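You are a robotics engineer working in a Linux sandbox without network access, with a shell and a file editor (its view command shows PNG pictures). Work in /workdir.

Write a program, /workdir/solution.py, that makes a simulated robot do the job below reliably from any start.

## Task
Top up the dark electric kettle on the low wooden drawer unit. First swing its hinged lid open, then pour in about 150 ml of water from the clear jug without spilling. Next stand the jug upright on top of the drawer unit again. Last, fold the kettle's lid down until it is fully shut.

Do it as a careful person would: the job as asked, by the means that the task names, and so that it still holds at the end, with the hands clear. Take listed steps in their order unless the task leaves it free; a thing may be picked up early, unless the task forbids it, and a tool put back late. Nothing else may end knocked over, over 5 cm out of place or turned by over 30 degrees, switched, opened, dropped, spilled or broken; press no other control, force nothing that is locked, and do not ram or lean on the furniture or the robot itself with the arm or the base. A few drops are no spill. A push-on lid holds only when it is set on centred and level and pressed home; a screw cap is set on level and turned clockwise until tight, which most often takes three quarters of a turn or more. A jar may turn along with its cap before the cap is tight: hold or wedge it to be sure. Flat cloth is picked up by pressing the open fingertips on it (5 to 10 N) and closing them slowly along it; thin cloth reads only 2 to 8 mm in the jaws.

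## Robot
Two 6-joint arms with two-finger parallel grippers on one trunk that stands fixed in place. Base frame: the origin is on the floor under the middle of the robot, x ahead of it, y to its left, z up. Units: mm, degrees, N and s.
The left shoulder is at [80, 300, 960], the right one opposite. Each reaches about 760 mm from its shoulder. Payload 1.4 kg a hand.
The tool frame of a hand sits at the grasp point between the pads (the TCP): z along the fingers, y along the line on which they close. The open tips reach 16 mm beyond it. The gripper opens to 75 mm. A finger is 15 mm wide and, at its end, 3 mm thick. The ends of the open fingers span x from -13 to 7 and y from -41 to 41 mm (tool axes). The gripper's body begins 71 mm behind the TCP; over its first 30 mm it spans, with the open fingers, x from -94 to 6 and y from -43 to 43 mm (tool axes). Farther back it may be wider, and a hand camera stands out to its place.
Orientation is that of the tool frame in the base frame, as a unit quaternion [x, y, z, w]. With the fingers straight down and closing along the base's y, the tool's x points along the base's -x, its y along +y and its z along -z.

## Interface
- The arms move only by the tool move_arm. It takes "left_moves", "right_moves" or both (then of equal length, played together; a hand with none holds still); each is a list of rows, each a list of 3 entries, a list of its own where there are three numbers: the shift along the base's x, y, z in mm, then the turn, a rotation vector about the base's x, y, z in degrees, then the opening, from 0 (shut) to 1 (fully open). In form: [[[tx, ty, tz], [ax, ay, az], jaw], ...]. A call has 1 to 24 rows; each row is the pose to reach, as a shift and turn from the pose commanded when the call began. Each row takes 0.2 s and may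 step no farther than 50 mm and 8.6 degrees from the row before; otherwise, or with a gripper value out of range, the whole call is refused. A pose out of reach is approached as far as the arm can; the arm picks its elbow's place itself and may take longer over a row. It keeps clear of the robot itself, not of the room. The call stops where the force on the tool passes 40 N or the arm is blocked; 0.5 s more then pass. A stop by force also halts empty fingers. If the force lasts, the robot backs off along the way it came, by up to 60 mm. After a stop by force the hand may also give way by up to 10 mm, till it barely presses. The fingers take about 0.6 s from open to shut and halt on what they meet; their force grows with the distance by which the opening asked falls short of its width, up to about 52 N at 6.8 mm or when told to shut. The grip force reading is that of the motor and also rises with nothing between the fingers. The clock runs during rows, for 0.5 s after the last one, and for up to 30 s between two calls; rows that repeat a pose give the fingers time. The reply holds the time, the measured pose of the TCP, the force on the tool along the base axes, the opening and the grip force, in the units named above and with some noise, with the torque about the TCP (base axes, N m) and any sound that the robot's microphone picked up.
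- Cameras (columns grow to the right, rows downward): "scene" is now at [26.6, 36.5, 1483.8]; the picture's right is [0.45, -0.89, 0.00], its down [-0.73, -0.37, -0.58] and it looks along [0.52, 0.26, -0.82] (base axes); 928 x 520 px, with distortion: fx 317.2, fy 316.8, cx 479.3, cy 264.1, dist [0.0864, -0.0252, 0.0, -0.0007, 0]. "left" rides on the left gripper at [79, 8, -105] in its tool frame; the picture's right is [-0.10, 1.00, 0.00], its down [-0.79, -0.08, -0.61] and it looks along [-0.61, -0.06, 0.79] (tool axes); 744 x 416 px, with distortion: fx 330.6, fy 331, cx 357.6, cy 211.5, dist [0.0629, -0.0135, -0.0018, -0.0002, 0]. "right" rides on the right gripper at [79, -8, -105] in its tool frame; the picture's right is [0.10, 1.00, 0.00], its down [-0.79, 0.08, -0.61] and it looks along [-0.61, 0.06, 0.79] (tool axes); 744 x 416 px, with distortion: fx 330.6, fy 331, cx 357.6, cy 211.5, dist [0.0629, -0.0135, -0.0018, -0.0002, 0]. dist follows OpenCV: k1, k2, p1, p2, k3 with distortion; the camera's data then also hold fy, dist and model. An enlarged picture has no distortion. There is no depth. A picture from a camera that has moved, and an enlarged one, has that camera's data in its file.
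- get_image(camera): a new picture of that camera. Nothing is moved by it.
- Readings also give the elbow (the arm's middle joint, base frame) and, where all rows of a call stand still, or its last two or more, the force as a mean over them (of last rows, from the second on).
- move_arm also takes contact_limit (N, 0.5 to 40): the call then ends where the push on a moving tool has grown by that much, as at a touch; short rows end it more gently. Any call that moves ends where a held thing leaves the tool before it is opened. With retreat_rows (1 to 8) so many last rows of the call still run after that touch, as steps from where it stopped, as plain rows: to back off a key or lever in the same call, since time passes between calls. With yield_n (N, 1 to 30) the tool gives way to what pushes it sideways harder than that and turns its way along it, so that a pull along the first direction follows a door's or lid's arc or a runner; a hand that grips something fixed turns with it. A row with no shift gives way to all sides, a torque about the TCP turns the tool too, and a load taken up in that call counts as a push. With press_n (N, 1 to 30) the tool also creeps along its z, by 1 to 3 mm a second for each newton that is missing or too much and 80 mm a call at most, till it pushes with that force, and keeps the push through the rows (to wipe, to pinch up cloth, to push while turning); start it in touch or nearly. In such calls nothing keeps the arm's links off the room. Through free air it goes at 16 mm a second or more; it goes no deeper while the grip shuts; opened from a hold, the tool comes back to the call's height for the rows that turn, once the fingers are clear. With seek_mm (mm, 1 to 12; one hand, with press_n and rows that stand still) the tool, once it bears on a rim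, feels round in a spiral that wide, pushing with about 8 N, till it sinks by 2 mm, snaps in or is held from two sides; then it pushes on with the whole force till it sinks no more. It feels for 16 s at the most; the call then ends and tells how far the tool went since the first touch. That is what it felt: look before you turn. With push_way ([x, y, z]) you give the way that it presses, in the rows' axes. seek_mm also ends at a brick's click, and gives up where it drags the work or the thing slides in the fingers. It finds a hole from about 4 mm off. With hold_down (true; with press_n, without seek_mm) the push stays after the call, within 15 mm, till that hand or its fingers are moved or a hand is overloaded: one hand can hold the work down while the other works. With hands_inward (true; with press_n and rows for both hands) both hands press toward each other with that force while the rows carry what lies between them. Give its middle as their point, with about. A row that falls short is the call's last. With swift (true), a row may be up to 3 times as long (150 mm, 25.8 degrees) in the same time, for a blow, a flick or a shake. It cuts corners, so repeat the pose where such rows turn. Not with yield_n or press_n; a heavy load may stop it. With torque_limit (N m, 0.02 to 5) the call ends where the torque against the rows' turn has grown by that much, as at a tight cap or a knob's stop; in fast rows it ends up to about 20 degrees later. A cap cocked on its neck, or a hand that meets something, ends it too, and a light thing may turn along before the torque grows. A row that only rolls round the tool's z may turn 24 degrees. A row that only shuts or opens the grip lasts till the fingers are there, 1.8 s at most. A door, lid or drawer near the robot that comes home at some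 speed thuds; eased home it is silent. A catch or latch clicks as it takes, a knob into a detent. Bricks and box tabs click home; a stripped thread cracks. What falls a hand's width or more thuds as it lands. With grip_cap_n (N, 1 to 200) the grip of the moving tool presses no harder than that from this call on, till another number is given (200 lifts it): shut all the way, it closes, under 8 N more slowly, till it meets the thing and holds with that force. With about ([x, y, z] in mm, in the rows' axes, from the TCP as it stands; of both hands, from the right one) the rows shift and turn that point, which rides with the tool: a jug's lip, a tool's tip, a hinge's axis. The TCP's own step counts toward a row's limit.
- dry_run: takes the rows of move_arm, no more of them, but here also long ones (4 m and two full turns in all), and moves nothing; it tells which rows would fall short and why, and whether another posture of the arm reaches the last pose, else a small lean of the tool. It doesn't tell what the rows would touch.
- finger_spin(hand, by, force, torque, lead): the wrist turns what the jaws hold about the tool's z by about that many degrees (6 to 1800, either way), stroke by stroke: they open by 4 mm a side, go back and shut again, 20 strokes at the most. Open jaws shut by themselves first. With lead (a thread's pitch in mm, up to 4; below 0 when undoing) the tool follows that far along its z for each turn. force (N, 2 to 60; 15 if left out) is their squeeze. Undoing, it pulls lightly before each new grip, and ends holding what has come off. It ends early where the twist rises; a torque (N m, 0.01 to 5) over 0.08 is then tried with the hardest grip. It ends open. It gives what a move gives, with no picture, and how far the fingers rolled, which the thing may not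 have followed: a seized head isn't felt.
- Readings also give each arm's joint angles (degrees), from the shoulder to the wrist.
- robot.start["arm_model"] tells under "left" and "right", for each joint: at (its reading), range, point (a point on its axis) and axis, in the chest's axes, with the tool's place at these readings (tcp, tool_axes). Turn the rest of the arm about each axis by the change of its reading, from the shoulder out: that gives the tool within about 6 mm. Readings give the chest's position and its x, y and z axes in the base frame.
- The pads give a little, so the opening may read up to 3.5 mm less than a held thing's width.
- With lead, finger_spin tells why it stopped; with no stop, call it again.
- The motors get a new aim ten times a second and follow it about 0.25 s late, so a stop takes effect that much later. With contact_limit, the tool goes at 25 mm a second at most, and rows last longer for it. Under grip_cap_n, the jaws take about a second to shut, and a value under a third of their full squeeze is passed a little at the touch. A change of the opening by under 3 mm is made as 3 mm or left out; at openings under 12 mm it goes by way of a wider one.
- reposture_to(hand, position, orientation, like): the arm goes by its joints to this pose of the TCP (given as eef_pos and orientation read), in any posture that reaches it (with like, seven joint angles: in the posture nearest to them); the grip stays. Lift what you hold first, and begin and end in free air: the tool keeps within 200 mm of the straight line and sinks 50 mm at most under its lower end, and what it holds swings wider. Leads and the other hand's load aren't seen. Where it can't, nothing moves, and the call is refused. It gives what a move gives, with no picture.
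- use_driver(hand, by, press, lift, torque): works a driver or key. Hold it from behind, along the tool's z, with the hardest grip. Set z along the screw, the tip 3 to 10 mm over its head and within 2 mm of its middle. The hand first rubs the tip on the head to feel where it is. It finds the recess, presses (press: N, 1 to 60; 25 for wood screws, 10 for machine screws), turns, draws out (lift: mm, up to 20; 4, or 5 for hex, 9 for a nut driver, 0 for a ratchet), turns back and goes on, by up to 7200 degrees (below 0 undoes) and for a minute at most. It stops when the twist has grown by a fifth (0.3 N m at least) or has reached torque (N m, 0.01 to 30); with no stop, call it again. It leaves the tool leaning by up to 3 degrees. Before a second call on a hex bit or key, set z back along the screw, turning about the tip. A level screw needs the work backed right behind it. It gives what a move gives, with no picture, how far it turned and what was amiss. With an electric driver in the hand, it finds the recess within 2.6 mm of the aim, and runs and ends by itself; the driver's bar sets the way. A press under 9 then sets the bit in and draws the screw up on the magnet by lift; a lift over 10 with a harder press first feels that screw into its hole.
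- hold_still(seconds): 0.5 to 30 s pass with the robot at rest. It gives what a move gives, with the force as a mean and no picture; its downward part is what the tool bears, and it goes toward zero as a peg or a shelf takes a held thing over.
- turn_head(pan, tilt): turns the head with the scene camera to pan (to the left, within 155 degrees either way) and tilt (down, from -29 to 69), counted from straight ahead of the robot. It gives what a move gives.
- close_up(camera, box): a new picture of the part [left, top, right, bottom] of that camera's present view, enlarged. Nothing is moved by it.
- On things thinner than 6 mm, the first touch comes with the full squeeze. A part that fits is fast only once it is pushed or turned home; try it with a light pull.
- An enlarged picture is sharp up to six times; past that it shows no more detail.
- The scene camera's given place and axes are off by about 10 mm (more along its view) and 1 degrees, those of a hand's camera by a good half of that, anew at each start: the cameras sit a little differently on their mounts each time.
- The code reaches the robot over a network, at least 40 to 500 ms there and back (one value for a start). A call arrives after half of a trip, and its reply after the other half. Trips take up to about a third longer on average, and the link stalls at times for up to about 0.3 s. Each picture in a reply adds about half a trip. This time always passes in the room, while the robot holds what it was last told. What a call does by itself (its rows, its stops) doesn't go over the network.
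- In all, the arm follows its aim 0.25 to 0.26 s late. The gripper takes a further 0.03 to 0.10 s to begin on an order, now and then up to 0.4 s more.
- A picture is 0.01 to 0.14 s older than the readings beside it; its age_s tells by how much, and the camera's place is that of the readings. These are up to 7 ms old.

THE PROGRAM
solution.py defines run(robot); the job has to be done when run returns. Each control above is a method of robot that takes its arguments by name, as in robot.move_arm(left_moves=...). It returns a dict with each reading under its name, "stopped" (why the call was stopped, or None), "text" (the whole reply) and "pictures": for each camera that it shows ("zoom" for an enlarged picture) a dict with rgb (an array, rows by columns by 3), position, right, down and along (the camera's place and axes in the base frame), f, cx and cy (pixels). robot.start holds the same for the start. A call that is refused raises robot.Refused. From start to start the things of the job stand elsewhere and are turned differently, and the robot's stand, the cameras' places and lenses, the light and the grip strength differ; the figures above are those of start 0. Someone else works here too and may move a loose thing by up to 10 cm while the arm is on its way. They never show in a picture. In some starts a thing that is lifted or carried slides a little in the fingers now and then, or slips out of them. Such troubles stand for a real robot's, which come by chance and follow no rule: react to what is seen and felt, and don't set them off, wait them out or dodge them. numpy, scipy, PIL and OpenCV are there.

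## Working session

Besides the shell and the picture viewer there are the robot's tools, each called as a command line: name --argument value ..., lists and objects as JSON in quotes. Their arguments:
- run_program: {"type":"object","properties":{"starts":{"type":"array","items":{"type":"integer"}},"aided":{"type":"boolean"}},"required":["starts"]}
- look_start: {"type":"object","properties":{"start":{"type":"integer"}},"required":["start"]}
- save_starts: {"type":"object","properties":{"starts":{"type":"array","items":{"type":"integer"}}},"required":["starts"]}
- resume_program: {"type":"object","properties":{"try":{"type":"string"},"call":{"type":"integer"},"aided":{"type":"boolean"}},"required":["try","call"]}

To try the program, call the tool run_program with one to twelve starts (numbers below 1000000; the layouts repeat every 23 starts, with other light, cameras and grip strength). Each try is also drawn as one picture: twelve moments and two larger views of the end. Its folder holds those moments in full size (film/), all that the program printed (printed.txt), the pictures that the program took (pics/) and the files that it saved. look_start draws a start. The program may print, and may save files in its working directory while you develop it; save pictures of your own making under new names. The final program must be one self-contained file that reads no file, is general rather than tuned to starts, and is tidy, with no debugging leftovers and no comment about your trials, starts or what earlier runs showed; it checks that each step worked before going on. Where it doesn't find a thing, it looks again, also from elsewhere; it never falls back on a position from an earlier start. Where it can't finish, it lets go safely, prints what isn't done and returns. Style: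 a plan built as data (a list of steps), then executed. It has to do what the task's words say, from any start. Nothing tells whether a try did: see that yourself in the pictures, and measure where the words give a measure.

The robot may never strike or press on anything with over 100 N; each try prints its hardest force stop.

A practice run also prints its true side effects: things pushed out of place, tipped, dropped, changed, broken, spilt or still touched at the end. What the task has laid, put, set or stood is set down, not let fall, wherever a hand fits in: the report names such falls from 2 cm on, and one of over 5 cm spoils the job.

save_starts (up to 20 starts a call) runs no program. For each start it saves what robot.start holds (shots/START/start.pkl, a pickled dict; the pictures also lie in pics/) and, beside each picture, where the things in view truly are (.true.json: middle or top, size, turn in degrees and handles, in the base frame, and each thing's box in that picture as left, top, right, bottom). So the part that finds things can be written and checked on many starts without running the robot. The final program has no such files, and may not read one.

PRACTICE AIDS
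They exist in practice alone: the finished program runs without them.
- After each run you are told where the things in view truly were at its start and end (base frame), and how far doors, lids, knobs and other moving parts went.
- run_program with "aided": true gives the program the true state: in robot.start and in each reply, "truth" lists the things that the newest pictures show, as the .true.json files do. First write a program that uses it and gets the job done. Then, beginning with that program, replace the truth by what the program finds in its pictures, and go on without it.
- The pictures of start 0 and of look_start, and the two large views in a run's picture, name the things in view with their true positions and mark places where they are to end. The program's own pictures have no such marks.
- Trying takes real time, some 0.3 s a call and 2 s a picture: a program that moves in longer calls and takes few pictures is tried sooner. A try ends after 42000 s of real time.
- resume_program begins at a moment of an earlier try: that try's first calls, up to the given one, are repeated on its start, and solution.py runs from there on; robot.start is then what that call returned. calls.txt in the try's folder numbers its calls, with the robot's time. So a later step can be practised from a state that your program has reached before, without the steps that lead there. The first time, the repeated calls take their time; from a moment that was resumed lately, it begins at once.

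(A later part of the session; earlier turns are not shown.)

```bash
cd /workdir && wc -l main.py dev.py && sed -n 1,420p main.py
```

```text
  985 main.py
   70 dev.py
 1055 total
"""Top up the kettle: open its lid, pour 150 ml from the jug, stand the jug down, shut the lid.

Things are found by fitting wire models of them to pictures: roughly with the head camera, then
closely with the camera of the hand that is to touch them. The left hand holds the kettle down by
its spout while the right hand lifts the lid by its knob. The left hand then takes the jug by its
rim and pours in portions, reading the water level after each.

Units are mm, degrees, N and ml. Poses are 4 x 4 matrices.
"""
from collections import namedtuple
from itertools import combinations, product

import cv2
import numpy as np
from scipy.optimize import brentq
from scipy.spatial.transform import Rotation

WANTED_ML = 150
X, Y, Z = np.eye(3)
inv, norm = np.linalg.inv, np.linalg.norm


class Trouble(Exception):
    """A step did not have the effect that it should have."""


def require(condition, complaint):
    if not condition:
        raise Trouble(complaint)


# ---------------------------------------------------------------------------- geometry

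def unit(vector):
    return vector / norm(vector, axis=-1, keepdims=True)


def lean(angle, start=X, toward=Y):
    """The direction that lies at this angle from one axis toward another."""
    angle = np.radians(angle)
    return np.multiply.outer(np.cos(angle), start) + np.multiply.outer(np.sin(angle), toward)


def bearing(vector):
    return np.degrees(np.arctan2(vector[1], vector[0]))


def motion(move=(0, 0, 0), turn=(0, 0, 0), about=(0, 0, 0)):
    """A turn (rotation vector) about a point, then a move. Takes batches as well."""
    move, turn = np.broadcast_arrays(np.asarray(move, float), np.asarray(turn, float))
    rotation = Rotation.from_rotvec(np.radians(turn)).as_matrix()
    result = np.tile(np.eye(4), move.shape[:-1] + (1, 1))
    result[..., :3, :3] = rotation
    result[..., :3, 3] = move + about - rotation @ about
    return result


def frame(z, x, origin):
    result = np.eye(4)
    y = unit(np.cross(z, x))
    result[:3] = np.c_[np.cross(y, unit(z)), y, unit(z), origin]
    return result


def where(pose):
    return pose[:3, 3]


def place(pose, points):
    points = np.atleast_2d(points)
    return points @ np.swapaxes(pose[..., :3, :3], -1, -2) + pose[..., None, :3, 3]


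def gap(start, end):
    """The move and the turn that lead from one pose to another."""
    turn = Rotation.from_matrix(end[:3, :3] @ start[:3, :3].T).as_rotvec(degrees=True)
    return where(end) - where(start), turn


def upright(pose):
    return frame(Z, pose[:3, 0], where(pose))


def tilt_of(pose):
    return np.degrees(np.arccos(np.clip(pose[2, 2], -1, 1)))


def path(start, end, stride=30, swing=6):
    """Poses along a straight way that begins and ends gently."""
    move, turn = gap(start, end)
    count = int(np.ceil(1.5 * max(1, norm(move) / stride, norm(turn) / swing)))
    shares = (1 - np.cos(np.linspace(0, np.pi, count + 1)[1:])) / 2
    return [motion(move * s, turn * s, where(start)) @ start for s in shares]


# ---------------------------------------------------------------------------- pictures

Curve = namedtuple("Curve", "points kind weight")


def blur(image, scale):
    return cv2.GaussianBlur(image, (0, 0), scale)


def slopes(image):
    return cv2.Sobel(image, -1, 1, 0, scale=1 / 8), cv2.Sobel(image, -1, 0, 1, scale=1 / 8)


def nearby_peak(image):
    return cv2.dilate(image, np.ones((5, 5), np.uint8))


def moved(curves, pose):
    return [curve._replace(points=place(pose, curve.points)) for curve in curves]


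class View:
    """A picture with its camera, to which wire models can be fitted.

    A curve of kind "edge" matches any edge, "dark" the outline of a dark thing, and "blue" a
    thin bluish line, as which the jug's edges and the water line show.
    """

    def __init__(self, picture):
        self.tone = blur(16 * np.sqrt(np.asarray(picture["rgb"], np.float32) + 8), 1)
        self.camera = frame(np.array(picture["along"]), picture["right"], picture["position"])
        self.focal = np.array([picture["f"], picture.get("fy", picture["f"])])
        self.centre = np.array([picture["cx"], picture["cy"]])
        self.distortion = picture.get("dist", np.zeros(5))
        self.maps = {}

    def eye(self, pose):
        """The camera's place in the frame of a thing at this pose."""
        return where(inv(pose) @ self.camera)

    def project(self, points):
        local = (points - where(self.camera)) @ self.camera[:3, :3]
        depth = np.maximum(local[..., 2], 1)
        x, y = local[..., 0] / depth, local[..., 1] / depth
        k1, k2, p1, p2 = self.distortion[:4]
        r2 = np.minimum(x * x + y * y, 2.5)
        gain = 1 + r2 * (k1 + k2 * r2) + 2 * (p1 * y + p2 * x)
        return np.stack([x * gain + p2 * r2, y * gain + p1 * r2], -1) * self.focal + self.centre

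    def features(self, kind):
        """For each pixel, the direction across the feature, scaled by how clear the feature is."""
        if kind == "dark":
            gx, gy = slopes(self.tone.mean(2))
            energy = gx * gx + gy * gy
            return np.dstack([gx, gy]) * (np.sqrt(energy) / (nearby_peak(energy) + 2))[..., None]
        if kind == "edge":
            gx, gy = slopes(self.tone)
            xx, yy, xy = (gx * gx).mean(2), (gy * gy).mean(2), (gx * gy).mean(2)
            return np.dstack([xx - yy, 2 * xy]) / (nearby_peak(xx + yy) + 1)[..., None]
        gx, gy = slopes(blur(self.tone @ np.float32([-1, .5, .5]), 1))
        (xx, xy), yy = slopes(gx), slopes(gy)[1]
        split = np.hypot(xx - yy, 2 * xy) + 1e-6
        energy = np.maximum(split - xx - yy, 0) ** 2 / 4
        peak = nearby_peak(energy)
        clearness = energy / (peak + .005 + 2 * np.median(peak))
        return np.dstack([yy - xx, -2 * xy]) * (clearness / split)[..., None]

    def score(self, curves, scale=1):
        """How well each of a batch of models lies on the picture's features."""
        total = 0
        for points, kind, weight in curves:
            if (kind, scale) not in self.maps:
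                if kind not in self.maps:
                    self.maps[kind] = self.features(kind)
                self.maps[kind, scale] = blur(self.maps[kind], scale) * np.hypot(1, .7 * scale)
            pixels = self.project(points.reshape(-1, *points.shape[-2:])).astype(np.float32)
            found = cv2.remap(self.maps[kind, scale], pixels, None, cv2.INTER_LINEAR)
            along = np.gradient(pixels, axis=1)
            across = 1j * (along[..., 0] + 1j * along[..., 1])
            across /= np.abs(across) + 1e-6
            if kind != "dark":
                across *= across
            total += weight * (found[..., 0] * across.real + found[..., 1] * across.imag).mean(1)
        return total / sum(curve.weight for curve in curves)

    def fit(self, model, spread, coarsest=8, runs=2):
        """The parameters, about zero within their spread, at which the model scores best."""
        random = np.random.default_rng(0)
        count, results = len(spread), []
        for _ in range(runs):
            mean, cover = np.zeros(count), np.eye(count)
            for scale in (s for s in (14, 8, 4, 2, 1, .6) if s <= coarsest):
                for _ in range(6):
                    trials = random.multivariate_normal(mean, cover, 60 * count)
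                    merit = self.score(model(trials * spread), scale) - .004 * (trials ** 2).sum(1)
                    steps = trials[np.argsort(-merit)[:7 * count]] - mean
                    mean = mean + steps.mean(0)
                    cover = .25 * cover + .75 * steps.T @ steps / len(steps)
                cover *= 1.5
            results.append((self.score(model(mean[None] * spread))[0], mean * spread))
        score, best = max(results, key=lambda result: result[0])
        return best, score

    def fit_pose(self, shape, guess, slack, twist, pivot=None, coarsest=8, runs=2):
        """The pose of a shape that is off its guess by a move and a turn about the pivot."""
        pivot = where(guess) if pivot is None else pivot

        def pose(p):
            return motion(turn=p[..., 3:], about=pivot) @ motion(p[..., :3]) @ guess

        curves = shape(self.eye(guess))
        spread = np.r_[np.ones(3) * slack, np.ones(3) * twist]
        best, score = self.fit(lambda p: moved(curves, pose(p)), spread, coarsest, runs)
        if coarsest > 2:
            return self.fit_pose(shape, pose(best), slack / 4, twist / 3, pivot, 2, 1)
        return pose(best), score

    def candidates(self, curves, height, count):
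        """The poses at this height, x toward the camera, where the curves lie best on the picture."""
        axis = np.arange(-500, 500, 7.)
        spots = np.array(list(product(axis + 600, axis, [height])))
        pixels = self.project(spots)
        spots = spots[((pixels > 0) & (pixels < self.tone.shape[1::-1])).all(1)]
        poses = motion(spots, np.outer(bearing((where(self.camera) - spots).T), Z))
        merit = self.score(moved(curves, poses), 2)
        for _ in range(count):
            best = merit.argmax()
            merit[norm(spots - spots[best], axis=1) < 40] = -1
            yield poses[best]


# ---------------------------------------------------------------------------- the things' shapes

UNIT_HEIGHT = 600
FINGER = np.array([[-34.8, .8, -19.9], [-7.2, .1, 15], [5.4, .2, 15.6],
                   [5.9, 2.8, 15.5], [6.3, 7.3, -12.1], [6.7, 16.8, -36]])

# The kettle's frame sits in the middle of its mouth; x points from the spout to the hinge.
KETTLE_HEIGHT, KETTLE_RADIUS, LID_OPEN = 222, 70, 85
HINGE, KNOB, KNOB_HALF = np.array([67, 0, 7.]), np.array([-42, 0, 20.5]), np.array([7.4, 14.8, 6.6])

# The jug's frame sits in the middle of its rim.
JUG_HEIGHT, JUG_DEPTH, JUG_RADIUS, JUG_BORE, JUG_TAPER = 120, 116, 48.6, 46.9, 1 / 12
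JUG_WEIGHT = 1.9


def line(start, end, count=8):
    """Points of a straight edge, without its rounded ends."""
    return np.linspace(start, end, count + 2)[1:-1]


def ring(radius, height, start=0, end=360, count=48):
    return lean(np.linspace(start, end, count)) * radius + Z * height


def tube(spine, radius, eye):
    """One of the two outlines of a round bar; the sign of the radius tells which."""
    return spine + radius * unit(np.cross(np.gradient(spine, axis=0), eye - spine))


def flanks(eye, top, bottom, depth, kind, weight):
    """The two side outlines of a cone, and the bearings at which they lie."""
    share = (top + eye[2] * (top - bottom) / depth) / np.hypot(*eye[:2])
    half = np.degrees(np.arccos(np.clip(share, -1, 1)))
    sides = bearing(eye) - half, bearing(eye) + half
    return [Curve(line(lean(s) * top, lean(s) * bottom - Z * depth, 16), kind, weight)
            for s in sides], sides


def finger_shape(width):
    curves = []
    for side in (1, -1):
        corners = ((FINGER + Y * width / 2) * [1, side, 1])[::-side]
        for start, end in zip(corners, corners[1:]):
            count = 10 if norm(end - start) > 5 else 4
            curves.append(Curve(line(start, end, count), "dark", count))
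    return curves


def lid_swing(angle):
    return motion(turn=np.multiply.outer(angle, Y), about=HINGE)


def knob_shape(eye, weight=.25):
    curves, axes = [], np.diag(KNOB_HALF)
    for (i, j), a, b in product(combinations(range(3), 2), (1, -1), (1, -1)):
        if a * (eye - KNOB)[i] > KNOB_HALF[i] or b * (eye - KNOB)[j] > KNOB_HALF[j]:
            middle, half = KNOB + a * axes[i] + b * axes[j], axes[3 - i - j]
            curves.append(Curve(line(middle - half, middle + half, 5), "edge", weight))
    return curves


def knob_face():
    """The end of the knob that faces the right hand, a dark square."""
    corners = KNOB + KNOB_HALF * np.array([[1, -1, 1], [-1, -1, 1], [-1, -1, -1], [1, -1, -1], [1, -1, 1]])
    return [Curve(line(start, end, 6), "dark", 1) for start, end in zip(corners, corners[1:])]


def lid_shape(eye):
    """The lid in its own frame: seen from above its far edge and knob, from below all its edge."""
    if eye[2] < -40:
        return [Curve(tube(ring(62, 7), -6, eye), "edge", 3)]
    far = ring(63, 9, bearing(eye) + 70, bearing(eye) + 290)
    return [Curve(tube(far, 4.8, eye), "edge", 3)] + knob_shape(eye)


def kettle_body(eye, angle=0):
    """The parts of the kettle that look the same however it is turned."""
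    curves, (first, last) = flanks(eye, 70, 75.5, 190, "edge", .7)
    if angle > 30:
        curves.append(Curve(ring(69.5, 0), "edge", 3))
    else:
        curves.append(Curve(ring(69, 1, first + 10, last - 10, 24), "edge", 1.5))
    return curves + [Curve(ring(79.5, -198, bearing(eye) - 80, bearing(eye) + 80, 24), "edge", .7)]


def kettle_shape(eye, angle=0):
    swing = lid_swing(angle)
    spout = [Curve(line([-89, 0, -1], [-66, y, -1]), "edge", .3) for y in (-25, 25)]
    return kettle_body(eye, angle) + spout + moved(lid_shape(place(inv(swing), eye)[0]), swing)


def kettle_outline():
    """The kettle as a dark patch, seen from above and from along x."""
    return [Curve(ring(68, 9, 90, 270, 20), "dark", 1), Curve(line([0, -70, 0], [0, -76, -190]), "dark", 1),
            Curve(ring(84, -215, -90, 90, 20), "dark", 1), Curve(line([0, 76, -190], [0, 70, 0]), "dark", 1)]


def jug_shape(eye):
    curves, _ = flanks(eye, 49, 39.2, JUG_HEIGHT, "blue", .6)
    floor = ring(37.3, -JUG_DEPTH, bearing(eye) - 60, bearing(eye) + 60, 16)
    return curves + [Curve(ring(JUG_RADIUS, 0), "blue", 3), Curve(floor, "blue", .6)]


def near_jug_shape(eye):
    """The jug from close by, where its outline also shows as a plain edge."""
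    outline, _ = flanks(eye, 50, 40.2, JUG_HEIGHT, "edge", .9)
    return jug_shape(eye) + outline + [Curve(ring(JUG_RADIUS + .5, 0), "edge", 2.4)]


def handle_shape(eye):
    corners = np.array([[50, 0, -18], [82.5, 0, -18], [82.5, 0, -84], [45, 0, -84]])
    return [Curve(tube(line(start, end), radius, eye), "blue", 1)
            for start, end in zip(corners, corners[1:]) for radius in (5, -5)]


def water_line(level, slope_x=0., slope_y=0.):
    """Where a surface that cuts the jug's axis at this level meets the wall. Takes batches."""
    level, slope_x, slope_y = (np.asarray(v)[..., None] for v in (level, slope_x, slope_y))
    around = ring(1, 0, count=60)
    rise = slope_x * around[:, 0] + slope_y * around[:, 1]
    radius = (JUG_BORE + JUG_TAPER * level) / (1 - JUG_TAPER * rise)
    return [Curve(around * radius[..., None] + Z * (level + rise * radius)[..., None], "blue", 1)]


def volume_under(level, slope=0.):
    """What the jug holds under a surface at this level on the axis and this slope across it."""
    height = np.linspace(-JUG_DEPTH, 0, 465)
    radius = JUG_BORE + JUG_TAPER * height
    wet = np.arccos(np.clip((height - level) / (slope * radius + 1e-9), -1, 1))
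    return (radius ** 2 * (wet - np.sin(2 * wet) / 2)).mean() * JUG_DEPTH / 1000


def tilt_that_keeps(volume):
    """The tilt at which this much water just reaches the jug's lip."""
    def excess(tilt):
        slope = np.tan(np.radians(tilt))
        return volume_under(-JUG_BORE * slope, slope) - np.clip(volume, 3, 600)
    return brentq(excess, 0, 88)


def read_water(view, jug, slope_slack, expected=None):
    """The volume in the jug, and how clearly its water line shows."""
    slope = -jug[2, :2] / jug[2, 2]
    levels = np.arange(-JUG_DEPTH - 15, -15)
    volumes = np.array([volume_under(level, norm(slope)) for level in levels])
    levels = levels[(volumes > 8) & (True if expected is None else np.abs(volumes - expected) < 50)]
    level = levels[view.score(moved(water_line(levels, *slope), jug), 2).argmax()]
    start = np.r_[level, slope]
    best, score = view.fit(lambda p: moved(water_line(*(start + p).T), jug),
                           np.array([2, slope_slack, slope_slack]), 4)
    return volume_under(level + best[0], norm(slope + best[1:])), score


def read_lid(view, kettle):
    """The lid's angle."""
    def score(angle, scale):
        lid = kettle @ lid_swing(angle)
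        return view.score(moved(lid_shape(view.eye(lid)), lid), scale)[0]

    rough = max(np.arange(0, 90, 1.5), key=lambda angle: score(angle, 2))
    return max(rough + np.arange(-2, 2, .1), key=lambda angle: score(angle, 1))


def fit_kettle(view, guess, angle):
    """The kettle's pose, lid angle and score, from a rough place and angle and any turn."""
    def shape(eye):
        return kettle_shape(eye, angle)

    def round_parts(eye):
        return kettle_body(eye, angle) + (lid_shape(eye)[:1] if angle < 30 else [])

    guess = view.fit_pose(round_parts, guess, 9, np.array([.5, .5, .01]), coarsest=14)[0]
    turned = [guess @ motion(turn=Z * yaw) for yaw in range(0, 360, 3)]
    kettle = max(turned, key=lambda pose: view.score(moved(shape(view.eye(pose)), pose), 2)[0])
    for slack in (5, 2):
        kettle, score = view.fit_pose(shape, kettle, slack, np.array([.1, .1, .6]) * slack, None, 4, 1)
        angle = read_lid(view, kettle)
    return kettle, angle, score


# ---------------------------------------------------------------------------- the robot

STIFFNESS = np.array([80, 80, 80, 10, 10, 10])      # of the joints, N m per radian
STICTION = np.array([.19, .72, .33, .42, .3, .3])   # by how many degrees a joint trails its aim
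BIAS_LIMIT = np.array([1.5, 2, 2, 4, 4, 4])
NO_LOAD = 0, np.zeros(3)


def off_trunk(tool):
    """The pose, moved ahead as far as needed to keep the hand's camera off the trunk's beam."""
    x, _, z = place(tool, [79, 0, -105])[0]
    return motion(X * max(0, 210 - x - 1.5 * max(0, abs(z - 818) - 52))) @ tool
```

```bash
cd /workdir && sed -n 420,720p main.py
```

```text
class Arm:
    """One arm, steered through its joints, which are soft and do not read quite true."""

    def __init__(self, link, side):
        self.link, self.side = link, side
        model, chest = link.state["arm_model"][side], np.array(link.state["chest position"])
        self.used = [i for i, axis in enumerate(model["axis"]) if norm(axis) > .5]
        self.zero, self.range, points, axes = (
            np.array(model[key], float)[self.used] for key in ("at", "range", "point", "axis"))
        self.points, self.axes = points + chest, unit(axes)
        self.range[2, 0] += 12      # the elbow stays bent
        tool_axes = np.array(model["tool_axes"])
        self.tool = frame(tool_axes[2], tool_axes[0], model["tcp"] + chest)
        self.skew = np.zeros(6)     # true joint angles less their readings, as far as seen
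        self.bias = np.zeros(6)     # what the aim needs beyond friction and load
        self.way = np.zeros(6)      # the direction in which each joint last moved
        self.load = NO_LOAD         # the weight in the hand, and its place in the tool frame
        self.mount = None           # the camera's pose in the tool frame
        self.offset = np.zeros(3)   # where this arm finds things, less where the head sees them
        self.way_out = None         # the move, in tool axes, that takes the fingers clear
        self.jaw = 1.
        self.aim = self.goal = self.joints()
        self.park = motion([-40, 0, 60]) @ self.pose()

    def reading(self, name):
        return self.link.state[f"{self.side}_{name}"]

    def chain(self, joints):
        """The tool's pose, with a point on each joint's axis and its direction."""
        pose, points, axes = np.eye(4), [], []
        for angle, point, axis in zip(joints - self.zero, self.points, self.axes):
            points.append(place(pose, point)[0])
            axes.append(pose[:3, :3] @ axis)
            pose = pose @ motion(turn=axis * angle, about=point)
        return pose @ self.tool, np.array(points), np.array(axes)

    def solve(self, target, joints):
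        """Joint angles near the given ones for a pose, and by how much they miss it."""
        low, high = (self.range + [2, -2]).T
        for _ in range(40):
            pose, points, axes = self.chain(joints)
            move, turn = gap(pose, target)
            miss = np.r_[move, 200 * np.radians(turn)]
            if norm(miss) < .03:
                break
            rates = np.c_[np.cross(axes, where(pose) - points), 200 * axes]
            pull = rates @ miss
            rates[(joints <= low) & (pull < 0) | (joints >= high) & (pull > 0)] = 0
            step = np.degrees(np.linalg.solve(rates @ rates.T + 25 * np.eye(6), rates @ miss))
            joints = np.clip(joints + step * 15 / max(15, np.abs(step).max()), low, high)
        return joints, norm(miss)

    def read_pose(self):
        turn = Rotation.from_quat(self.reading("orientation")).as_rotvec(degrees=True)
        return motion(self.reading("eef_pos"), turn)

    def joints(self):
        return self.solve(self.read_pose(), np.array(self.reading("joint angles"))[self.used])[0]

    def pose(self):
        return self.chain(self.joints() + self.skew)[0]

    def give(self, joints, force, at, torque=(0, 0, 0)):
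        """How far the aim must lie beyond these joint angles to exert a force at a tool point."""
        pose, points, axes = self.chain(joints)
        levers = np.cross(axes, place(pose, at) - points) / 1000
        return np.degrees((levers @ force + axes @ torque) / STIFFNESS)

    def drive(self, aims, **options):
        """Send the joint aims, cut into rows of an allowed length."""
        steps, last = [], self.aim
        for aim in aims:
            move, turn = gap(self.chain(last)[0], self.chain(aim)[0])
            count = int(np.ceil(max(1, norm(move) / 38, norm(turn) / 7)))
            steps += list(np.linspace(last, aim, count + 1)[1:])
            last = aim
        for first in range(0, len(steps), 24):
            start, part = self.chain(self.aim)[0], steps[first:first + 24]
            rows = [[*(v.tolist() for v in gap(start, self.chain(aim)[0])), self.jaw] for aim in part]
            reply = self.link.call("move_arm", **{f"{self.side}_moves": rows}, **options)
            short = "hand out of reach" in reply["text"]
            self.aim = self.joints() + self.bias * short if short or reply["stopped"] else part[-1]
            require(not reply["stopped"], f"the {self.side} arm was stopped: {reply['stopped']}")
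            require(not short, f"the {self.side} arm fell short")

    def ramp(self, aim, rows, still=0):
        self.drive(list(np.linspace(self.aim, aim, rows + 1)[1:]) + [aim] * still)

    def set_jaw(self, opening, force=200):
        """Open or shut the fingers where they are; returns their width."""
        self.jaw = opening
        self.drive([self.aim] * 7, grip_cap_n=force)
        return self.reading("width")

    def follow(self, poses):
        joints, aims = self.joints(), []
        weight, weight_at = self.load
        for pose in poses:
            true, miss = self.solve(off_trunk(pose), joints + self.skew)
            require(miss < 12, f"a pose is out of the {self.side} arm's reach")
            change, joints = true - self.skew - joints, true - self.skew
            self.way = np.where(np.abs(change) > .02, np.sign(change), self.way)
            aims.append(joints + self.way * STICTION + self.bias + self.give(joints, Z * weight, weight_at))
        self.goal = joints
        self.drive(aims)

    def go(self, target, stride=30, swing=6, within=None):
        """Move straight to a pose; with a tolerance, make up for what the joints then lack."""
        self.follow(path(self.pose(), target, stride, swing))
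        for _ in range(4 if within else 0):
            joints = self.joints()
            move, turn = gap(self.chain(joints)[0], self.chain(self.goal)[0])
            if norm(move) < within and norm(turn) < within / 2:
                break
            lack = np.where(np.abs(self.goal - joints) > .07, self.goal - joints, 0)
            way = np.where(lack != 0, np.sign(lack), self.way)
            bias = np.clip(self.bias + .8 * lack, -BIAS_LIMIT, BIAS_LIMIT)
            self.ramp(self.aim + bias - self.bias + .8 * (way - self.way) * STICTION, 1, 1)
            self.way, self.bias = way, bias

    def push(self, joints, force=(0, 0, 0), at=(0, 0, 0), torque=(0, 0, 0), rows=2):
        """Stay at these joint angles and bear on what the hand touches."""
        self.ramp(joints + self.bias + self.give(joints, force, at, torque), rows)

    def withdraw(self):
        """Stop pushing, let go, leave by the way out that was noted last, and park."""
        if self.way_out is not None:
            self.load = NO_LOAD
            self.push(self.joints(), rows=6)
            if self.jaw == 0 and self.reading("width") > 2:
                self.set_jaw(.5)
            way_out, self.way_out = self.way_out, None
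            self.go(self.pose() @ motion(way_out), 20)
        self.jaw = 1.
        self.go(self.park, 36, 7)

    def look(self):
        view = View(self.link.call("get_image", camera=self.side)["pictures"][self.side])
        if self.mount is not None:
            view.camera = self.pose() @ self.mount
        return view

    def calibrate_camera(self):
        """Learn the camera's place on the hand from where the open fingers show."""
        start = self.pose()
        for lift in (25, 50, 75):
            if self.mount is not None:
                break
            view = self.look()
            view.camera = inv(self.read_pose()) @ view.camera
            curves = finger_shape(self.reading("width"))
            error, score = view.fit(lambda p: moved(curves, motion(p)), np.full(3, 6), runs=4)
            if score > .42:
                self.mount = motion(-error) @ view.camera
            else:
                self.go(motion(Z * lift) @ start @ motion(turn=Y * -lift / 3))
        require(self.mount is not None, f"the {self.side} fingers do not show in their camera")
        if norm(gap(self.pose(), start)[0]) > 5:
            self.go(start)

    def locate(self, shape, guess, slack, twist, least):
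        """Find an upright thing with the hand's camera. Its seeming tilt tells the wrist's skew."""
        view = self.look()
        before, points, axes = self.chain(self.joints() + self.skew)
        seen, score = view.fit_pose(shape, guess, slack, twist, points[3], 14 if slack > 6 else 8, 3)
        require(score > least, f"the {self.side} camera does not show what the hand came for")
        wrist = axes[3:]
        self.skew[3:] += np.linalg.solve(wrist @ wrist.T + .01 * np.eye(3), wrist @ gap(seen, guess)[1])
        return upright(self.pose() @ inv(before) @ seen)


class Link:
    """The robot's controls, with the newest readings and the sounds heard."""

    def __init__(self, robot):
        self.robot, self.state, self.heard = robot, dict(robot.start), ""

    def call(self, control, **arguments):
        try:
            reply = getattr(self.robot, control)(**arguments)
        except self.robot.Refused as refusal:
            raise Trouble(f"{control} was refused: {refusal}") from refusal
        self.state.update(reply)
        self.heard += "".join(row for row in reply["text"].splitlines() if row.startswith("heard"))
        return reply


class Head:
    """The head camera. What it finds is in its own, slightly displaced, idea of the base frame."""

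    POSTS = [(0, 57), (20, 62), (-20, 52), (0, 42)]

    def __init__(self, link):
        self.link, self.view = link, None

    def turn(self, pan, tilt):
        self.link.call("turn_head", pan=pan, tilt=tilt)
        self.view = View(self.link.call("get_image", camera="scene")["pictures"]["scene"])

    def close_up(self, middle, reach):
        size = np.array(self.view.tone.shape[1::-1])
        half = size / size[1] * reach * self.view.focal[0] / norm(middle - where(self.view.camera))
        half = np.minimum(half, size / 2 - 1)
        centre = np.clip(self.view.project(middle), half, size - half)
        box = [int(value) for value in (*(centre - half), *(centre + half))]
        return View(self.link.call("close_up", camera="scene", box=box)["pictures"]["zoom"])

    def find_kettle(self):
        """The kettle's pose and its lid's angle."""
        for guess in self.view.candidates(kettle_outline(), UNIT_HEIGHT + KETTLE_HEIGHT, 3):
            view = self.close_up(where(guess) - Z * 45, 165)
            fits = [fit_kettle(view, guess, angle) for angle in (0, LID_OPEN)]
            kettle, angle, score = max(fits, key=lambda fit: fit[2])
            if score > .3:
                return upright(kettle), angle
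        return None

    def find_jug(self, near):
        """The jug's pose, with x along its handle, and the volume in it."""
        height = near[2] - KETTLE_HEIGHT + JUG_HEIGHT
        wide = self.close_up(np.r_[near[:2], height], 330)
        for guess in wide.candidates([Curve(ring(JUG_RADIUS, 0), "blue", 1)], height, 4):
            view = self.close_up(where(guess) - Z * 50, 110)
            jug, score = view.fit_pose(jug_shape, guess, 8, np.array([.7, .7, .01]))
            volume, clearness = read_water(view, jug, .004)
            if score > .2 and clearness > .2:
                turned = [jug @ motion(turn=Z * angle) for angle in range(360)]
                return max(turned, key=lambda j: view.score(moved(handle_shape(view.eye(j)), j))[0]), volume
        return None

    def search(self, name, find, *hints):
        """Look for a thing, from other head positions too if it does not show."""
        for post in self.POSTS:
            self.turn(*post)
            found = find(*hints)
            if found is not None:
                return found
        raise Trouble(f"the {name} is nowhere to be seen")


# ---------------------------------------------------------------------------- the job

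FINGERTIP = np.array([-2, 2.8, 16])     # the spot of the shut fingers that bears on the spout
ON_SPOUT = frame(lean(50, -Z, X), -Y, [-78, 0, -.5]) @ motion(-FINGERTIP)       # kettle frame
ON_KNOB = frame(lean(15, Y, -Z), -Z, [-42, -2, 27])                             # lid frame
PINCH = np.array([0, 0, 8])             # the spot of the fingers that holds the knob
WALL = lean(5, Z, X)
ON_RIM = frame(-lean(35, WALL, Y), Y, 48 * X + 2 * Y - 18 * WALL)               # jug frame
PORTIONS = [(30, 1.), (0, -.1), (0, -.1)]   # the ml held back, and the extra tilt (a dry lip needs more)
TILTED_SHORTFALL = 4                        # how much less water shows in the tilted jug than is in it
SLIDE_SPREAD = np.array([1.5, 1.2, 3, 4, 2, .01])


def slid(slide):
    """How the jug is displaced by a move and a turn about the spot where it is pinched."""
    return motion(slide[..., :3], slide[..., 3:], where(ON_RIM))


class Job:
    """What is known about the things, and the steps that work on them."""

    def __init__(self, robot):
        self.link = Link(robot)
        self.head = Head(self.link)
        self.left, self.right = Arm(self.link, "left"), Arm(self.link, "right")
        self.kettle = self.lid_angle = self.jug = None      # as the head sees them
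        self.first_volume = self.volume = None              # of the water in the jug
        self.spout_pose = None                              # the left hand's, on the spout
        self.hinged = self.knob_grip = None                 # the kettle and the grip, to the right arm
        self.held = self.slide = None                       # the jug in the tool frame, and its slide
        self.stand = self.stand_skew = None                 # where it stood, and the arm's skew there

    # What is so

    def see_kettle(self):
        self.kettle, self.lid_angle = self.head.search("kettle", self.head.find_kettle)

    def lid_is_open(self):
        self.see_kettle()
        return self.lid_angle > LID_OPEN - 10

    def lid_is_shut(self):
        self.see_kettle()
        return self.lid_angle < 1.3

    def water_is_poured(self):
        self.jug, self.volume = self.head.search("jug", self.head.find_jug, where(self.kettle))
        if self.first_volume is None:
            self.first_volume = self.volume
        return self.first_volume - self.volume > WANTED_ML - 15

    # The lid

    def reach_for_spout(self):
        """Bring the left fingertips just over the spout, unless the lid is already off its catch."""
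        left = self.left
        if self.lid_angle > 30:
            return
        kettle = motion(left.offset) @ self.kettle
        left.go(kettle @ motion([-45, 0, 95]) @ ON_SPOUT, within=4)
```

```bash
cd /workdir && sed -n 720,990p main.py; cat dev.py; cat sl.py
```

```text
        left.go(kettle @ motion([-45, 0, 95]) @ ON_SPOUT, within=4)
        left.calibrate_camera()
        kettle = left.locate(kettle_shape, kettle, 14, 2.5, .3)
        left.jaw, left.way_out = 0., ON_SPOUT[:3, :3].T @ [-40, 0, 70]
        left.go(kettle @ motion([-12, 0, 30]) @ ON_SPOUT, 20, within=2)
        kettle = left.locate(kettle_shape, kettle, 4, .7, .3)
        left.offset = where(kettle) - where(self.kettle)
        self.spout_pose = kettle @ ON_SPOUT

    def find_knob(self, lid, span):
        view = self.right.look()
        axis = np.arange(-span, span, .6)
        shifts = np.array(list(product(axis, [0], axis)))
        merit = view.score(moved(knob_face(), lid @ motion(shifts)), 2)
        require(merit.max() > .38, "the lid's knob does not show in the right camera")
        return view, lid @ motion(shifts[merit.argmax()])

    def grip_knob(self):
        right, swing = self.right, lid_swing(self.lid_angle)
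        lid = motion(right.offset) @ self.kettle @ swing
        dip = np.interp(self.lid_angle, (0, LID_OPEN), (22, 6))
        right.go(lid @ motion([0, -95, 54], -X * dip, where(ON_KNOB)) @ ON_KNOB, within=4)
        right.calibrate_camera()
        view, lid = self.find_knob(lid, 45)
        seen = view.fit_pose(lid_shape, lid, 7, 1.5, place(lid, KNOB)[0], 4)[0]
        lid = motion(place(seen, KNOB)[0] - place(lid, KNOB)[0]) @ lid
        right.jaw, right.way_out = .55, ON_KNOB[:3, :3].T @ [0, -80, 40]
        right.go(lid @ motion([0, -28, 42], -X * 6, where(ON_KNOB)) @ ON_KNOB, 20, within=2)
        lid = self.find_knob(lid, 18)[1]
        right.go(lid @ motion([0, 0, 3]) @ ON_KNOB, 12, within=1.5)
        right.go(lid @ motion([0, 0, -4]) @ ON_KNOB, 4)
        require(11 < right.set_jaw(0) < 18, "the fingers missed the lid's knob")
        self.hinged, self.knob_grip = lid @ inv(swing), inv(lid) @ right.pose()
        right.offset = where(self.hinged) - where(self.kettle)

    def felt_angle(self):
        """The lid's angle, going by the hand on its knob."""
        require(self.right.reading("width") > 10, "the knob slipped out of the fingers")
        shut, now = where(self.knob_grip) - HINGE, where(inv(self.hinged) @ self.right.pose()) - HINGE
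        return bearing([-now[0], now[2]]) - bearing([-shut[0], shut[2]])

    def swing_lid(self, angle):
        start = self.felt_angle()
        angles = np.linspace(start, angle, 2 + int(abs(angle - start) / 4))[1:]
        self.right.follow([self.hinged @ lid_swing(a) @ self.knob_grip for a in angles])

    def hold_kettle_down(self):
        left = self.left
        left.go(motion(Z * 6) @ self.spout_pose, 12, within=1.5)
        left.go(motion(Z * -4) @ self.spout_pose, 4)
        rest = left.joints()
        for force in (3, 6, 10, 14, 18):
            left.push(rest, -Z * force, FINGERTIP)
            miss = place(left.pose(), FINGERTIP) - place(self.spout_pose, FINGERTIP)
            require(norm(miss) < 22, "the left hand slipped off the spout")

    def unlatch_lid(self):
        """Pull at the knob, harder and harder, until the lid follows the hand."""
        right = self.right
        if self.lid_angle > 30:
            return
        self.hold_kettle_down()
        rest, hinge_axis = right.joints(), self.hinged[:3, 1]
        for force in range(3, 24):
            right.push(rest, Z * force, PINCH, hinge_axis * min(1.1, .12 * force))
            if self.felt_angle() > 4:
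                break
        right.push(right.joints(), Z * 3, PINCH, rows=4)
        self.swing_lid(15)
        require(self.felt_angle() > 9, "the lid's catch did not give")
        self.left.withdraw()

    def raise_lid(self):
        self.right.set_jaw(0, 25)
        self.swing_lid(LID_OPEN + 2)

    def lower_lid(self):
        self.right.set_jaw(0, 25)
        self.swing_lid(5)

    def press_lid_home(self):
        right, self.link.heard = self.right, ""
        rest, hinge_axis = right.joints(), self.hinged[:3, 1]
        for force in range(2, 24, 2):
            right.push(rest, -Z * force, PINCH, -hinge_axis * force / 25)
            if "click" in self.link.heard:
                break

    # The jug

    def see_jug_in_hand(self):
        """Measure how the jug hangs in the fingers. Returns the view if the jug shows in it."""
        left = self.left
        require(left.reading("width") > 2, "the jug is not in the fingers")
        view, gripped = left.look(), left.pose() @ inv(ON_RIM)
        curves = near_jug_shape(view.eye(left.pose() @ self.held))
        slides = np.array(list(product([0], [0], range(-32, 9, 2), range(-20, 21, 2), [1.5], [0])))
        start = slides[view.score(moved(curves, gripped @ slid(slides)), 2).argmax()]
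        best, score = view.fit(lambda p: moved(curves, gripped @ slid(start + p)), np.r_[[1.3] * 5, .01], 4)
        if score < .15:
            return None
        self.slide = start + best
        self.held = inv(ON_RIM) @ slid(self.slide)
        return view

    def check_grip(self):
        view = self.see_jug_in_hand()
        require(view is not None, "the jug does not show in the hand")
        require(self.slide[2] > -9 and abs(self.slide[3]) < 13, "the jug has slid in the fingers")
        return view

    def carry(self, jug, stride=18, swing=4, within=None):
        self.left.go(jug @ inv(self.held), stride, swing, within)

    def over_stand(self, height):
        """The jug over the place where it stood, drawn back from the spout when it is high."""
        return motion(Z * height - self.kettle[:3, 0] * min(25, height / 6)) @ self.stand

    def grip_jug(self):
        """Pinch the rim on its left, beside the handle, which must not face the lid in the pour."""
        left = self.left
        choices = [self.jug @ motion(turn=-Z * aside) for aside in (-45, -36, *range(40, 131, 10))]
        jug = motion(left.offset) @ max(choices, key=lambda pose: pose[:3, 0] @ lean(92))
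        steep = motion([0, 25, 0], X * 20, where(ON_RIM)) @ ON_RIM
        left.go(jug @ motion(Z * 190) @ steep)
        left.calibrate_camera()
        left.go(jug @ motion(Z * 90) @ steep, within=4)
        jug = left.locate(near_jug_shape, jug, 10, np.array([2, 2, .01]), .17)
        left.jaw, left.way_out = .5, ON_RIM[:3, :3].T @ [0, 20, 190]
        left.go(jug @ motion([0, 10, 48]) @ ON_RIM, 20, within=2)
        jug = left.locate(near_jug_shape, jug, 4, np.array([1, 1, .01]), .17)
        left.go(jug @ ON_RIM, 12, within=1.5)
        require(norm(gap(left.pose(), jug @ ON_RIM)[0]) < 7, "the hand did not get to the jug's rim")
        require(2 < left.set_jaw(0) < 10, "the fingers missed the jug's rim")
        self.held, self.slide = inv(ON_RIM), np.zeros(6)
        self.stand, self.stand_skew = jug, left.skew.copy()
        self.see_jug_in_hand()
        self.stand = upright(left.pose() @ self.held)

    def lift_jug(self):
        self.bear_jug(self.volume)
        low, high = self.over_stand(30), self.over_stand(240)
        inward = (where(self.kettle) - where(self.jug)) * [1, 1, 0]
        self.stand = motion(unit(inward) * np.clip(norm(inward) - 155, 0, 18)) @ self.stand
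        self.carry(low, 10)
        self.check_grip()
        self.carry(high)
        self.check_grip()

    def pouring(self, tilt):
        """The jug at this tilt beside the kettle, clear of its rim; from 52 degrees on, lip over mouth."""
        height = 12 + min((KETTLE_RADIUS + 5) * np.tan(np.radians(85 - tilt)), JUG_HEIGHT * lean(tilt)[0])
        spot = np.array([-18, -5, height]) - X * 2.5 * max(0, 52 - tilt) + (Y + Z - X) * max(0, 40 - tilt)
        lip = motion(turn=Z * np.clip(self.slide[3], -12, 0)) @ frame(lean(tilt, Z, -Y), lean(tilt, Y, Z), spot)
        return motion(self.left.offset) @ self.kettle @ lip @ motion(X * JUG_RADIUS)

    def bring_jug_to_kettle(self):
        self.see_kettle()
        require(self.lid_angle > LID_OPEN - 10, "the lid is no longer open")
        self.carry(self.pouring(25), within=4)
        self.check_grip()
        self.carry(self.pouring(self.waiting_tilt()), within=2)

    def waiting_tilt(self):
        return min(40, tilt_that_keeps(self.volume) - 12)

    def bear_jug(self, volume):
        self.left.load = JUG_WEIGHT + volume / 100, place(self.held, -Z * 80)[0]

    def tip_jug(self, tilt, keep):
        """Tip slowly to a tilt that is to leave this much in the jug, let it run, and tip back."""
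        def sweep(start, end, step):
            tilts = np.linspace(start, end, 2 + int(abs(end - start) / step))[1:]
            self.left.follow([self.pouring(t) @ inv(self.held) for t in tilts])

        waiting, onset = self.waiting_tilt(), min(tilt - 2, tilt_that_keeps(self.volume) - 3)
        sweep(waiting, onset, 2)
        self.bear_jug(keep)
        sweep(onset, tilt, 1)
        self.link.call("hold_still", seconds=3.5)
        sweep(tilt, waiting, 4)
        self.link.call("hold_still", seconds=1)

    def pour(self):
        """Pour most of the water, read what is left, and correct the tilt for the rest by that."""
        error = 0
        self.check_grip()
        for spare, lag in PORTIONS:
            keep = self.first_volume - WANTED_ML + spare
            if self.volume - keep < 8:
                continue
            self.tip_jug(tilt_that_keeps(keep) + lag + error, keep)
            view = self.check_grip()
            volume, clearness = read_water(view, self.left.pose() @ self.held, .05, keep)
            self.volume = volume + TILTED_SHORTFALL if clearness > .14 else keep
            error += np.clip(.8 * (tilt_that_keeps(keep) - tilt_that_keeps(self.volume)), -2, 2)

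    def stand_jug_down(self):
        left = self.left
        if norm(gap(left.pose() @ self.held, self.stand)[0][:2]) > 50:
            self.carry(self.over_stand(240))
        left.skew = self.stand_skew.copy()
        self.see_jug_in_hand()
        self.carry(self.over_stand(40), within=3)
        self.see_jug_in_hand()
        for height in range(8, -23, -6):
            target = motion(Z * height) @ self.stand
            self.carry(target, 6)
            if gap(target, left.pose() @ self.held)[0][2] > 8:
                break
        self.held = None
        left.withdraw()

    def clear_hands(self):
        """Stand the jug down if it is still held, let go of everything, and park the arms."""
        if self.held is not None and self.left.reading("width") > 2:
            self.stand_jug_down()
        self.held = None
        for arm in (self.left, self.right):
            if norm(gap(arm.pose(), arm.park)[0]) > 40:
                arm.withdraw()


Stage = namedtuple("Stage", "goal reached steps")

PLAN = [
    Stage("open the lid", Job.lid_is_open,
          [Job.reach_for_spout, Job.grip_knob, Job.unlatch_lid, Job.raise_lid]),
    Stage("pour the water and stand the jug down", Job.water_is_poured,
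          [Job.grip_jug, Job.lift_jug, Job.bring_jug_to_kettle, Job.pour, Job.stand_jug_down]),
    Stage("shut the lid", Job.lid_is_shut,
          [Job.grip_knob, Job.lower_lid, Job.press_lid_home]),
]
ATTEMPTS = 6


def attempt(job, steps):
    """Take the steps in turn; tells whether all of them worked."""
    try:
        for step in steps:
            step(job)
    except Trouble as trouble:
        print(f"Setback: {trouble}.")
        return False
    return True


def carry_out(job, stage):
    """Work through the stage's steps, from a fresh look each time, until its goal shows."""
    for _ in range(ATTEMPTS):
        if stage.reached(job):
            return
        attempt(job, stage.steps)
        require(any(attempt(job, [Job.clear_hands]) for _ in range(3)), "the hands could not be cleared")
    require(stage.reached(job), "the attempts are used up")


def run(robot):
    job = Job(robot)
    for number, stage in enumerate(PLAN):
        try:
            carry_out(job, stage)
        except Trouble as trouble:
            print(f"Stopped, as {trouble}. Not done: {'; '.join(s.goal for s in PLAN[number:])}.")
            return
    print(f"Done: about {job.first_volume - job.volume:.0f} ml poured, the jug stands, the lid is shut.")


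# ------------------------------------------------------------------ DEV LOGGING
import pickle as _pk, sys as _sys, os as _os
np.set_printoptions(precision=1, suppress=True, linewidth=200)
_T={};_LOG=[];_OUT=open('log.txt','w');_J=[None];_N=[0];_STEP=['']
def _p(*a): print(*a,file=_OUT,flush=True)
def _f(v): return ' '.join('%.1f'%x for x in np.ravel(v))
def _truth():
    if not _T: return ''
    l,k,j=_T.get('kettle lid'),_T.get('electric kettle'),_T.get('water jug');s=''
    if l: s+=' lid %.1f'%l['now']
    if k: s+=' K %s t%s y%s'%(_f(k['centre']),k['tilt'],k['yaw'])
    if j: s+=' J %s t%s y%s'%(_f(j['centre']),j['tilt'],j['yaw'])
    return s
_call=Link.call
def _call2(self,control,**a):
    r=_call(self,control,**a);_N[0]+=1
    for t in r.get('truth') or []: _T[t['name']]=t
    if control in('move_arm','hold_still'):
        side='right' if 'right_moves' in a else 'left'
        extra=[x for x in r['text'].split('\n') if 'out of reach' in x or not x.startswith(('left','right','chest','head ','clock'))]
        j=_J[0]
        if j is not None and j.held is not None:
            P=j.left.pose()@j.held;extra.append('  est J %s t%.1f'%(_f(place(P,-60*Z)),tilt_of(P)))
        _p('   #%d t%.1f %s n%d P %s F %s w%.1f |%s'%(_N[0],r['clock'],side[0],len(a.get(side+'_moves',[])),_f(r[side+'_eef_pos']),_f(r[side+'_force']),r[side+'_width'],_truth()),*extra)
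    return r
Link.call=_call2
_look=Arm.look
def _look2(self):
    v=_look(self);j=_J[0]
    _LOG.append(dict(n=_N[0],step=_STEP[0],side=self.side,camera=v.camera.copy(),tool=self.pose(),read=self.read_pose(),skew=self.skew.copy(),T=dict(_T),held=None if j.held is None else j.held.copy(),width=self.reading('width'),volume=j.volume,kettle=j.kettle,offset=self.offset.copy(),clock=self.link.state['clock'],q=self.joints()))
    _pk.dump(_LOG,open('looks.pkl','wb'));_p('   look #%d %s'%(_N[0],self.side))
    return v
Arm.look=_look2
_fp=View.fit_pose
def _fp2(self,shape,guess,slack,twist,pivot=None,coarsest=8,runs=2):
    P,sc=_fp(self,shape,guess,slack,twist,pivot,coarsest,runs)
    if coarsest>2: _p('   fit %s sc %.2f move %s turn %s'%(shape.__name__,sc,*map(_f,gap(guess,P))))
    return P,sc
View.fit_pose=_fp2
def _wrap(fn):
    def g(job,*a):
        _J[0]=job;_STEP[0]=fn.__name__;_p('>>',fn.__name__,'#%d'%_N[0])
        try: r=fn(job,*a)
        except Trouble as e: _p('!!',e);raise
        _p('<<',fn.__name__,r,'lid',None if job.lid_angle is None else '%.1f'%job.lid_angle,'V',None if job.volume is None else '%.1f'%job.volume,'offL',_f(job.left.offset),'offR',_f(job.right.offset),'skew',_f(job.left.skew[3:]),'|',_truth())
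        return r
    return g
PLAN=[Stage(s.goal,_wrap(s.reached),[_wrap(x) for x in s.steps]) for s in PLAN]
Job.clear_hands=_wrap(Job.clear_hands)

_rw=read_water
def read_water(*a):
    r=_rw(*a);_p('   water %.1f sc %.2f'%r,a[3:]);return r
_fk=Job.find_knob
def _fk2(self,lid,span):
    v,l=_fk(self,lid,span);_p('   knob sc %.2f shift'%v.score(moved(knob_face(),l),2)[0],_f(where(inv(lid)@l)));return v,l
Job.find_knob=_fk2

_sj=Job.see_jug_in_hand
_vf=View.fit
_SC=[0]
def _vf2(self,*a,**k):
    r=_vf(self,*a,**k);_SC[0]=r[1];return r
View.fit=_vf2
def _sj2(self):
    try: return _sj(self)
    finally: _p('   fit held_jug_shape sc %.2f slide %s'%(_SC[0],_f(self.slide[:5])))
Job.see_jug_in_hand=_sj2
import sys,re,glob
# compact digest of dev logs: sl.py run [starts]
run=sys.argv[1]
for d in sorted(glob.glob(f'/workdir/runs/{run}_start*'),key=lambda p:int(p.split('start')[1])):
    s=d.split('start')[1]
    if sys.argv[2:] and s not in sys.argv[2:]: continue
    out=[];step='';cnt=0
    for x in open(d+'/log.txt'):
        x=x.strip()
        if x.startswith('#'): cnt+=1
        if x.startswith('<< unlatch'): out.append('pop%d'%(cnt-13))
        if x.startswith('<< press_lid'): out.append('press%d%s'%(2*cnt,'' if 'click' in prev else ' NOCLICK'))
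        if x.startswith('fit held') : sl='z'+x.split()[7]+'r'+x.split()[8]
        if x.startswith('<< stand_jug'): out.append('slide'+sl)
        prev=x
        if x.startswith('>>'): step=x.split()[1];cnt=0
        elif x.startswith('!!'): out.append('\n      !![%s] %s\n     '%(step,x[3:70]))
        elif x.startswith('knob'): out.append('k'+x.split()[2][1:])
        elif x.startswith('fit kettle_shape'): out.append('K'+x.split()[3][1:])
        elif x.startswith('fit lid_shape'): out.append('L'+x.split()[3][1:])
        elif x.startswith(('fit jug_shape','fit held_jug_shape','fit near_jug_shape')) and step!='water_is_poured': out.append('j'+x.split()[3][1:])
        elif x.startswith('water'): out.append('[V%s %s]'%(x.split()[1],x.split()[3][1:]))
        elif x.startswith('<< lid_is'):
            t=re.search(r'\|\s+lid (\S+)',x);out.append('(lid %s/%s)'%(x.split()[4],t.group(1) if t else '?'))
        elif ' n0 ' in x and 'est J' in x and step=='pour':
            t=re.search(r' t(\d+) y\S+\s+est J .* t(\S+)',x)
            if t and float(t.group(2))>50: out.append('<tilt %s/%s>'%(t.group(2),t.group(1)))
    print(s+':',*out)
```

```bash
cd /workdir && python - <<'E'
s=open('main.py').read()
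s=s.replace("""PORTIONS = [(30, 1.), (0, -.1), (0, -.1)]   # the ml held back, and the extra tilt (a dry lip needs more)
TILTED_SHORTFALL = 4                        # how much less water shows in the tilted jug than is in it
SLIDE_SPREAD = np.array([1.5, 1.2, 3, 4, 2, .01])
""","""TILTED_SHORTFALL = 4                    # how much less water shows in the tilted jug than is in it

# For each portion: the ml held back, the least that is worth pouring, the extra tilt for a dry lip.
PORTIONS = [(30, 8, 1.), (0, 8, -.1), (0, 13, -.1)]
""")
s=s.replace("for spare, lag in PORTIONS:","for spare, least, lag in PORTIONS:").replace("if self.volume - keep < 8:","if self.volume - keep < least:")
open('main.py','w').write(s)
E
cp main.py solution.py; python -c "import solution"; python -m pyflakes main.py 2>&1 | head; awk 'length>110' main.py | wc -l
```

```text
python3.13: No module named pyflakes
1
```

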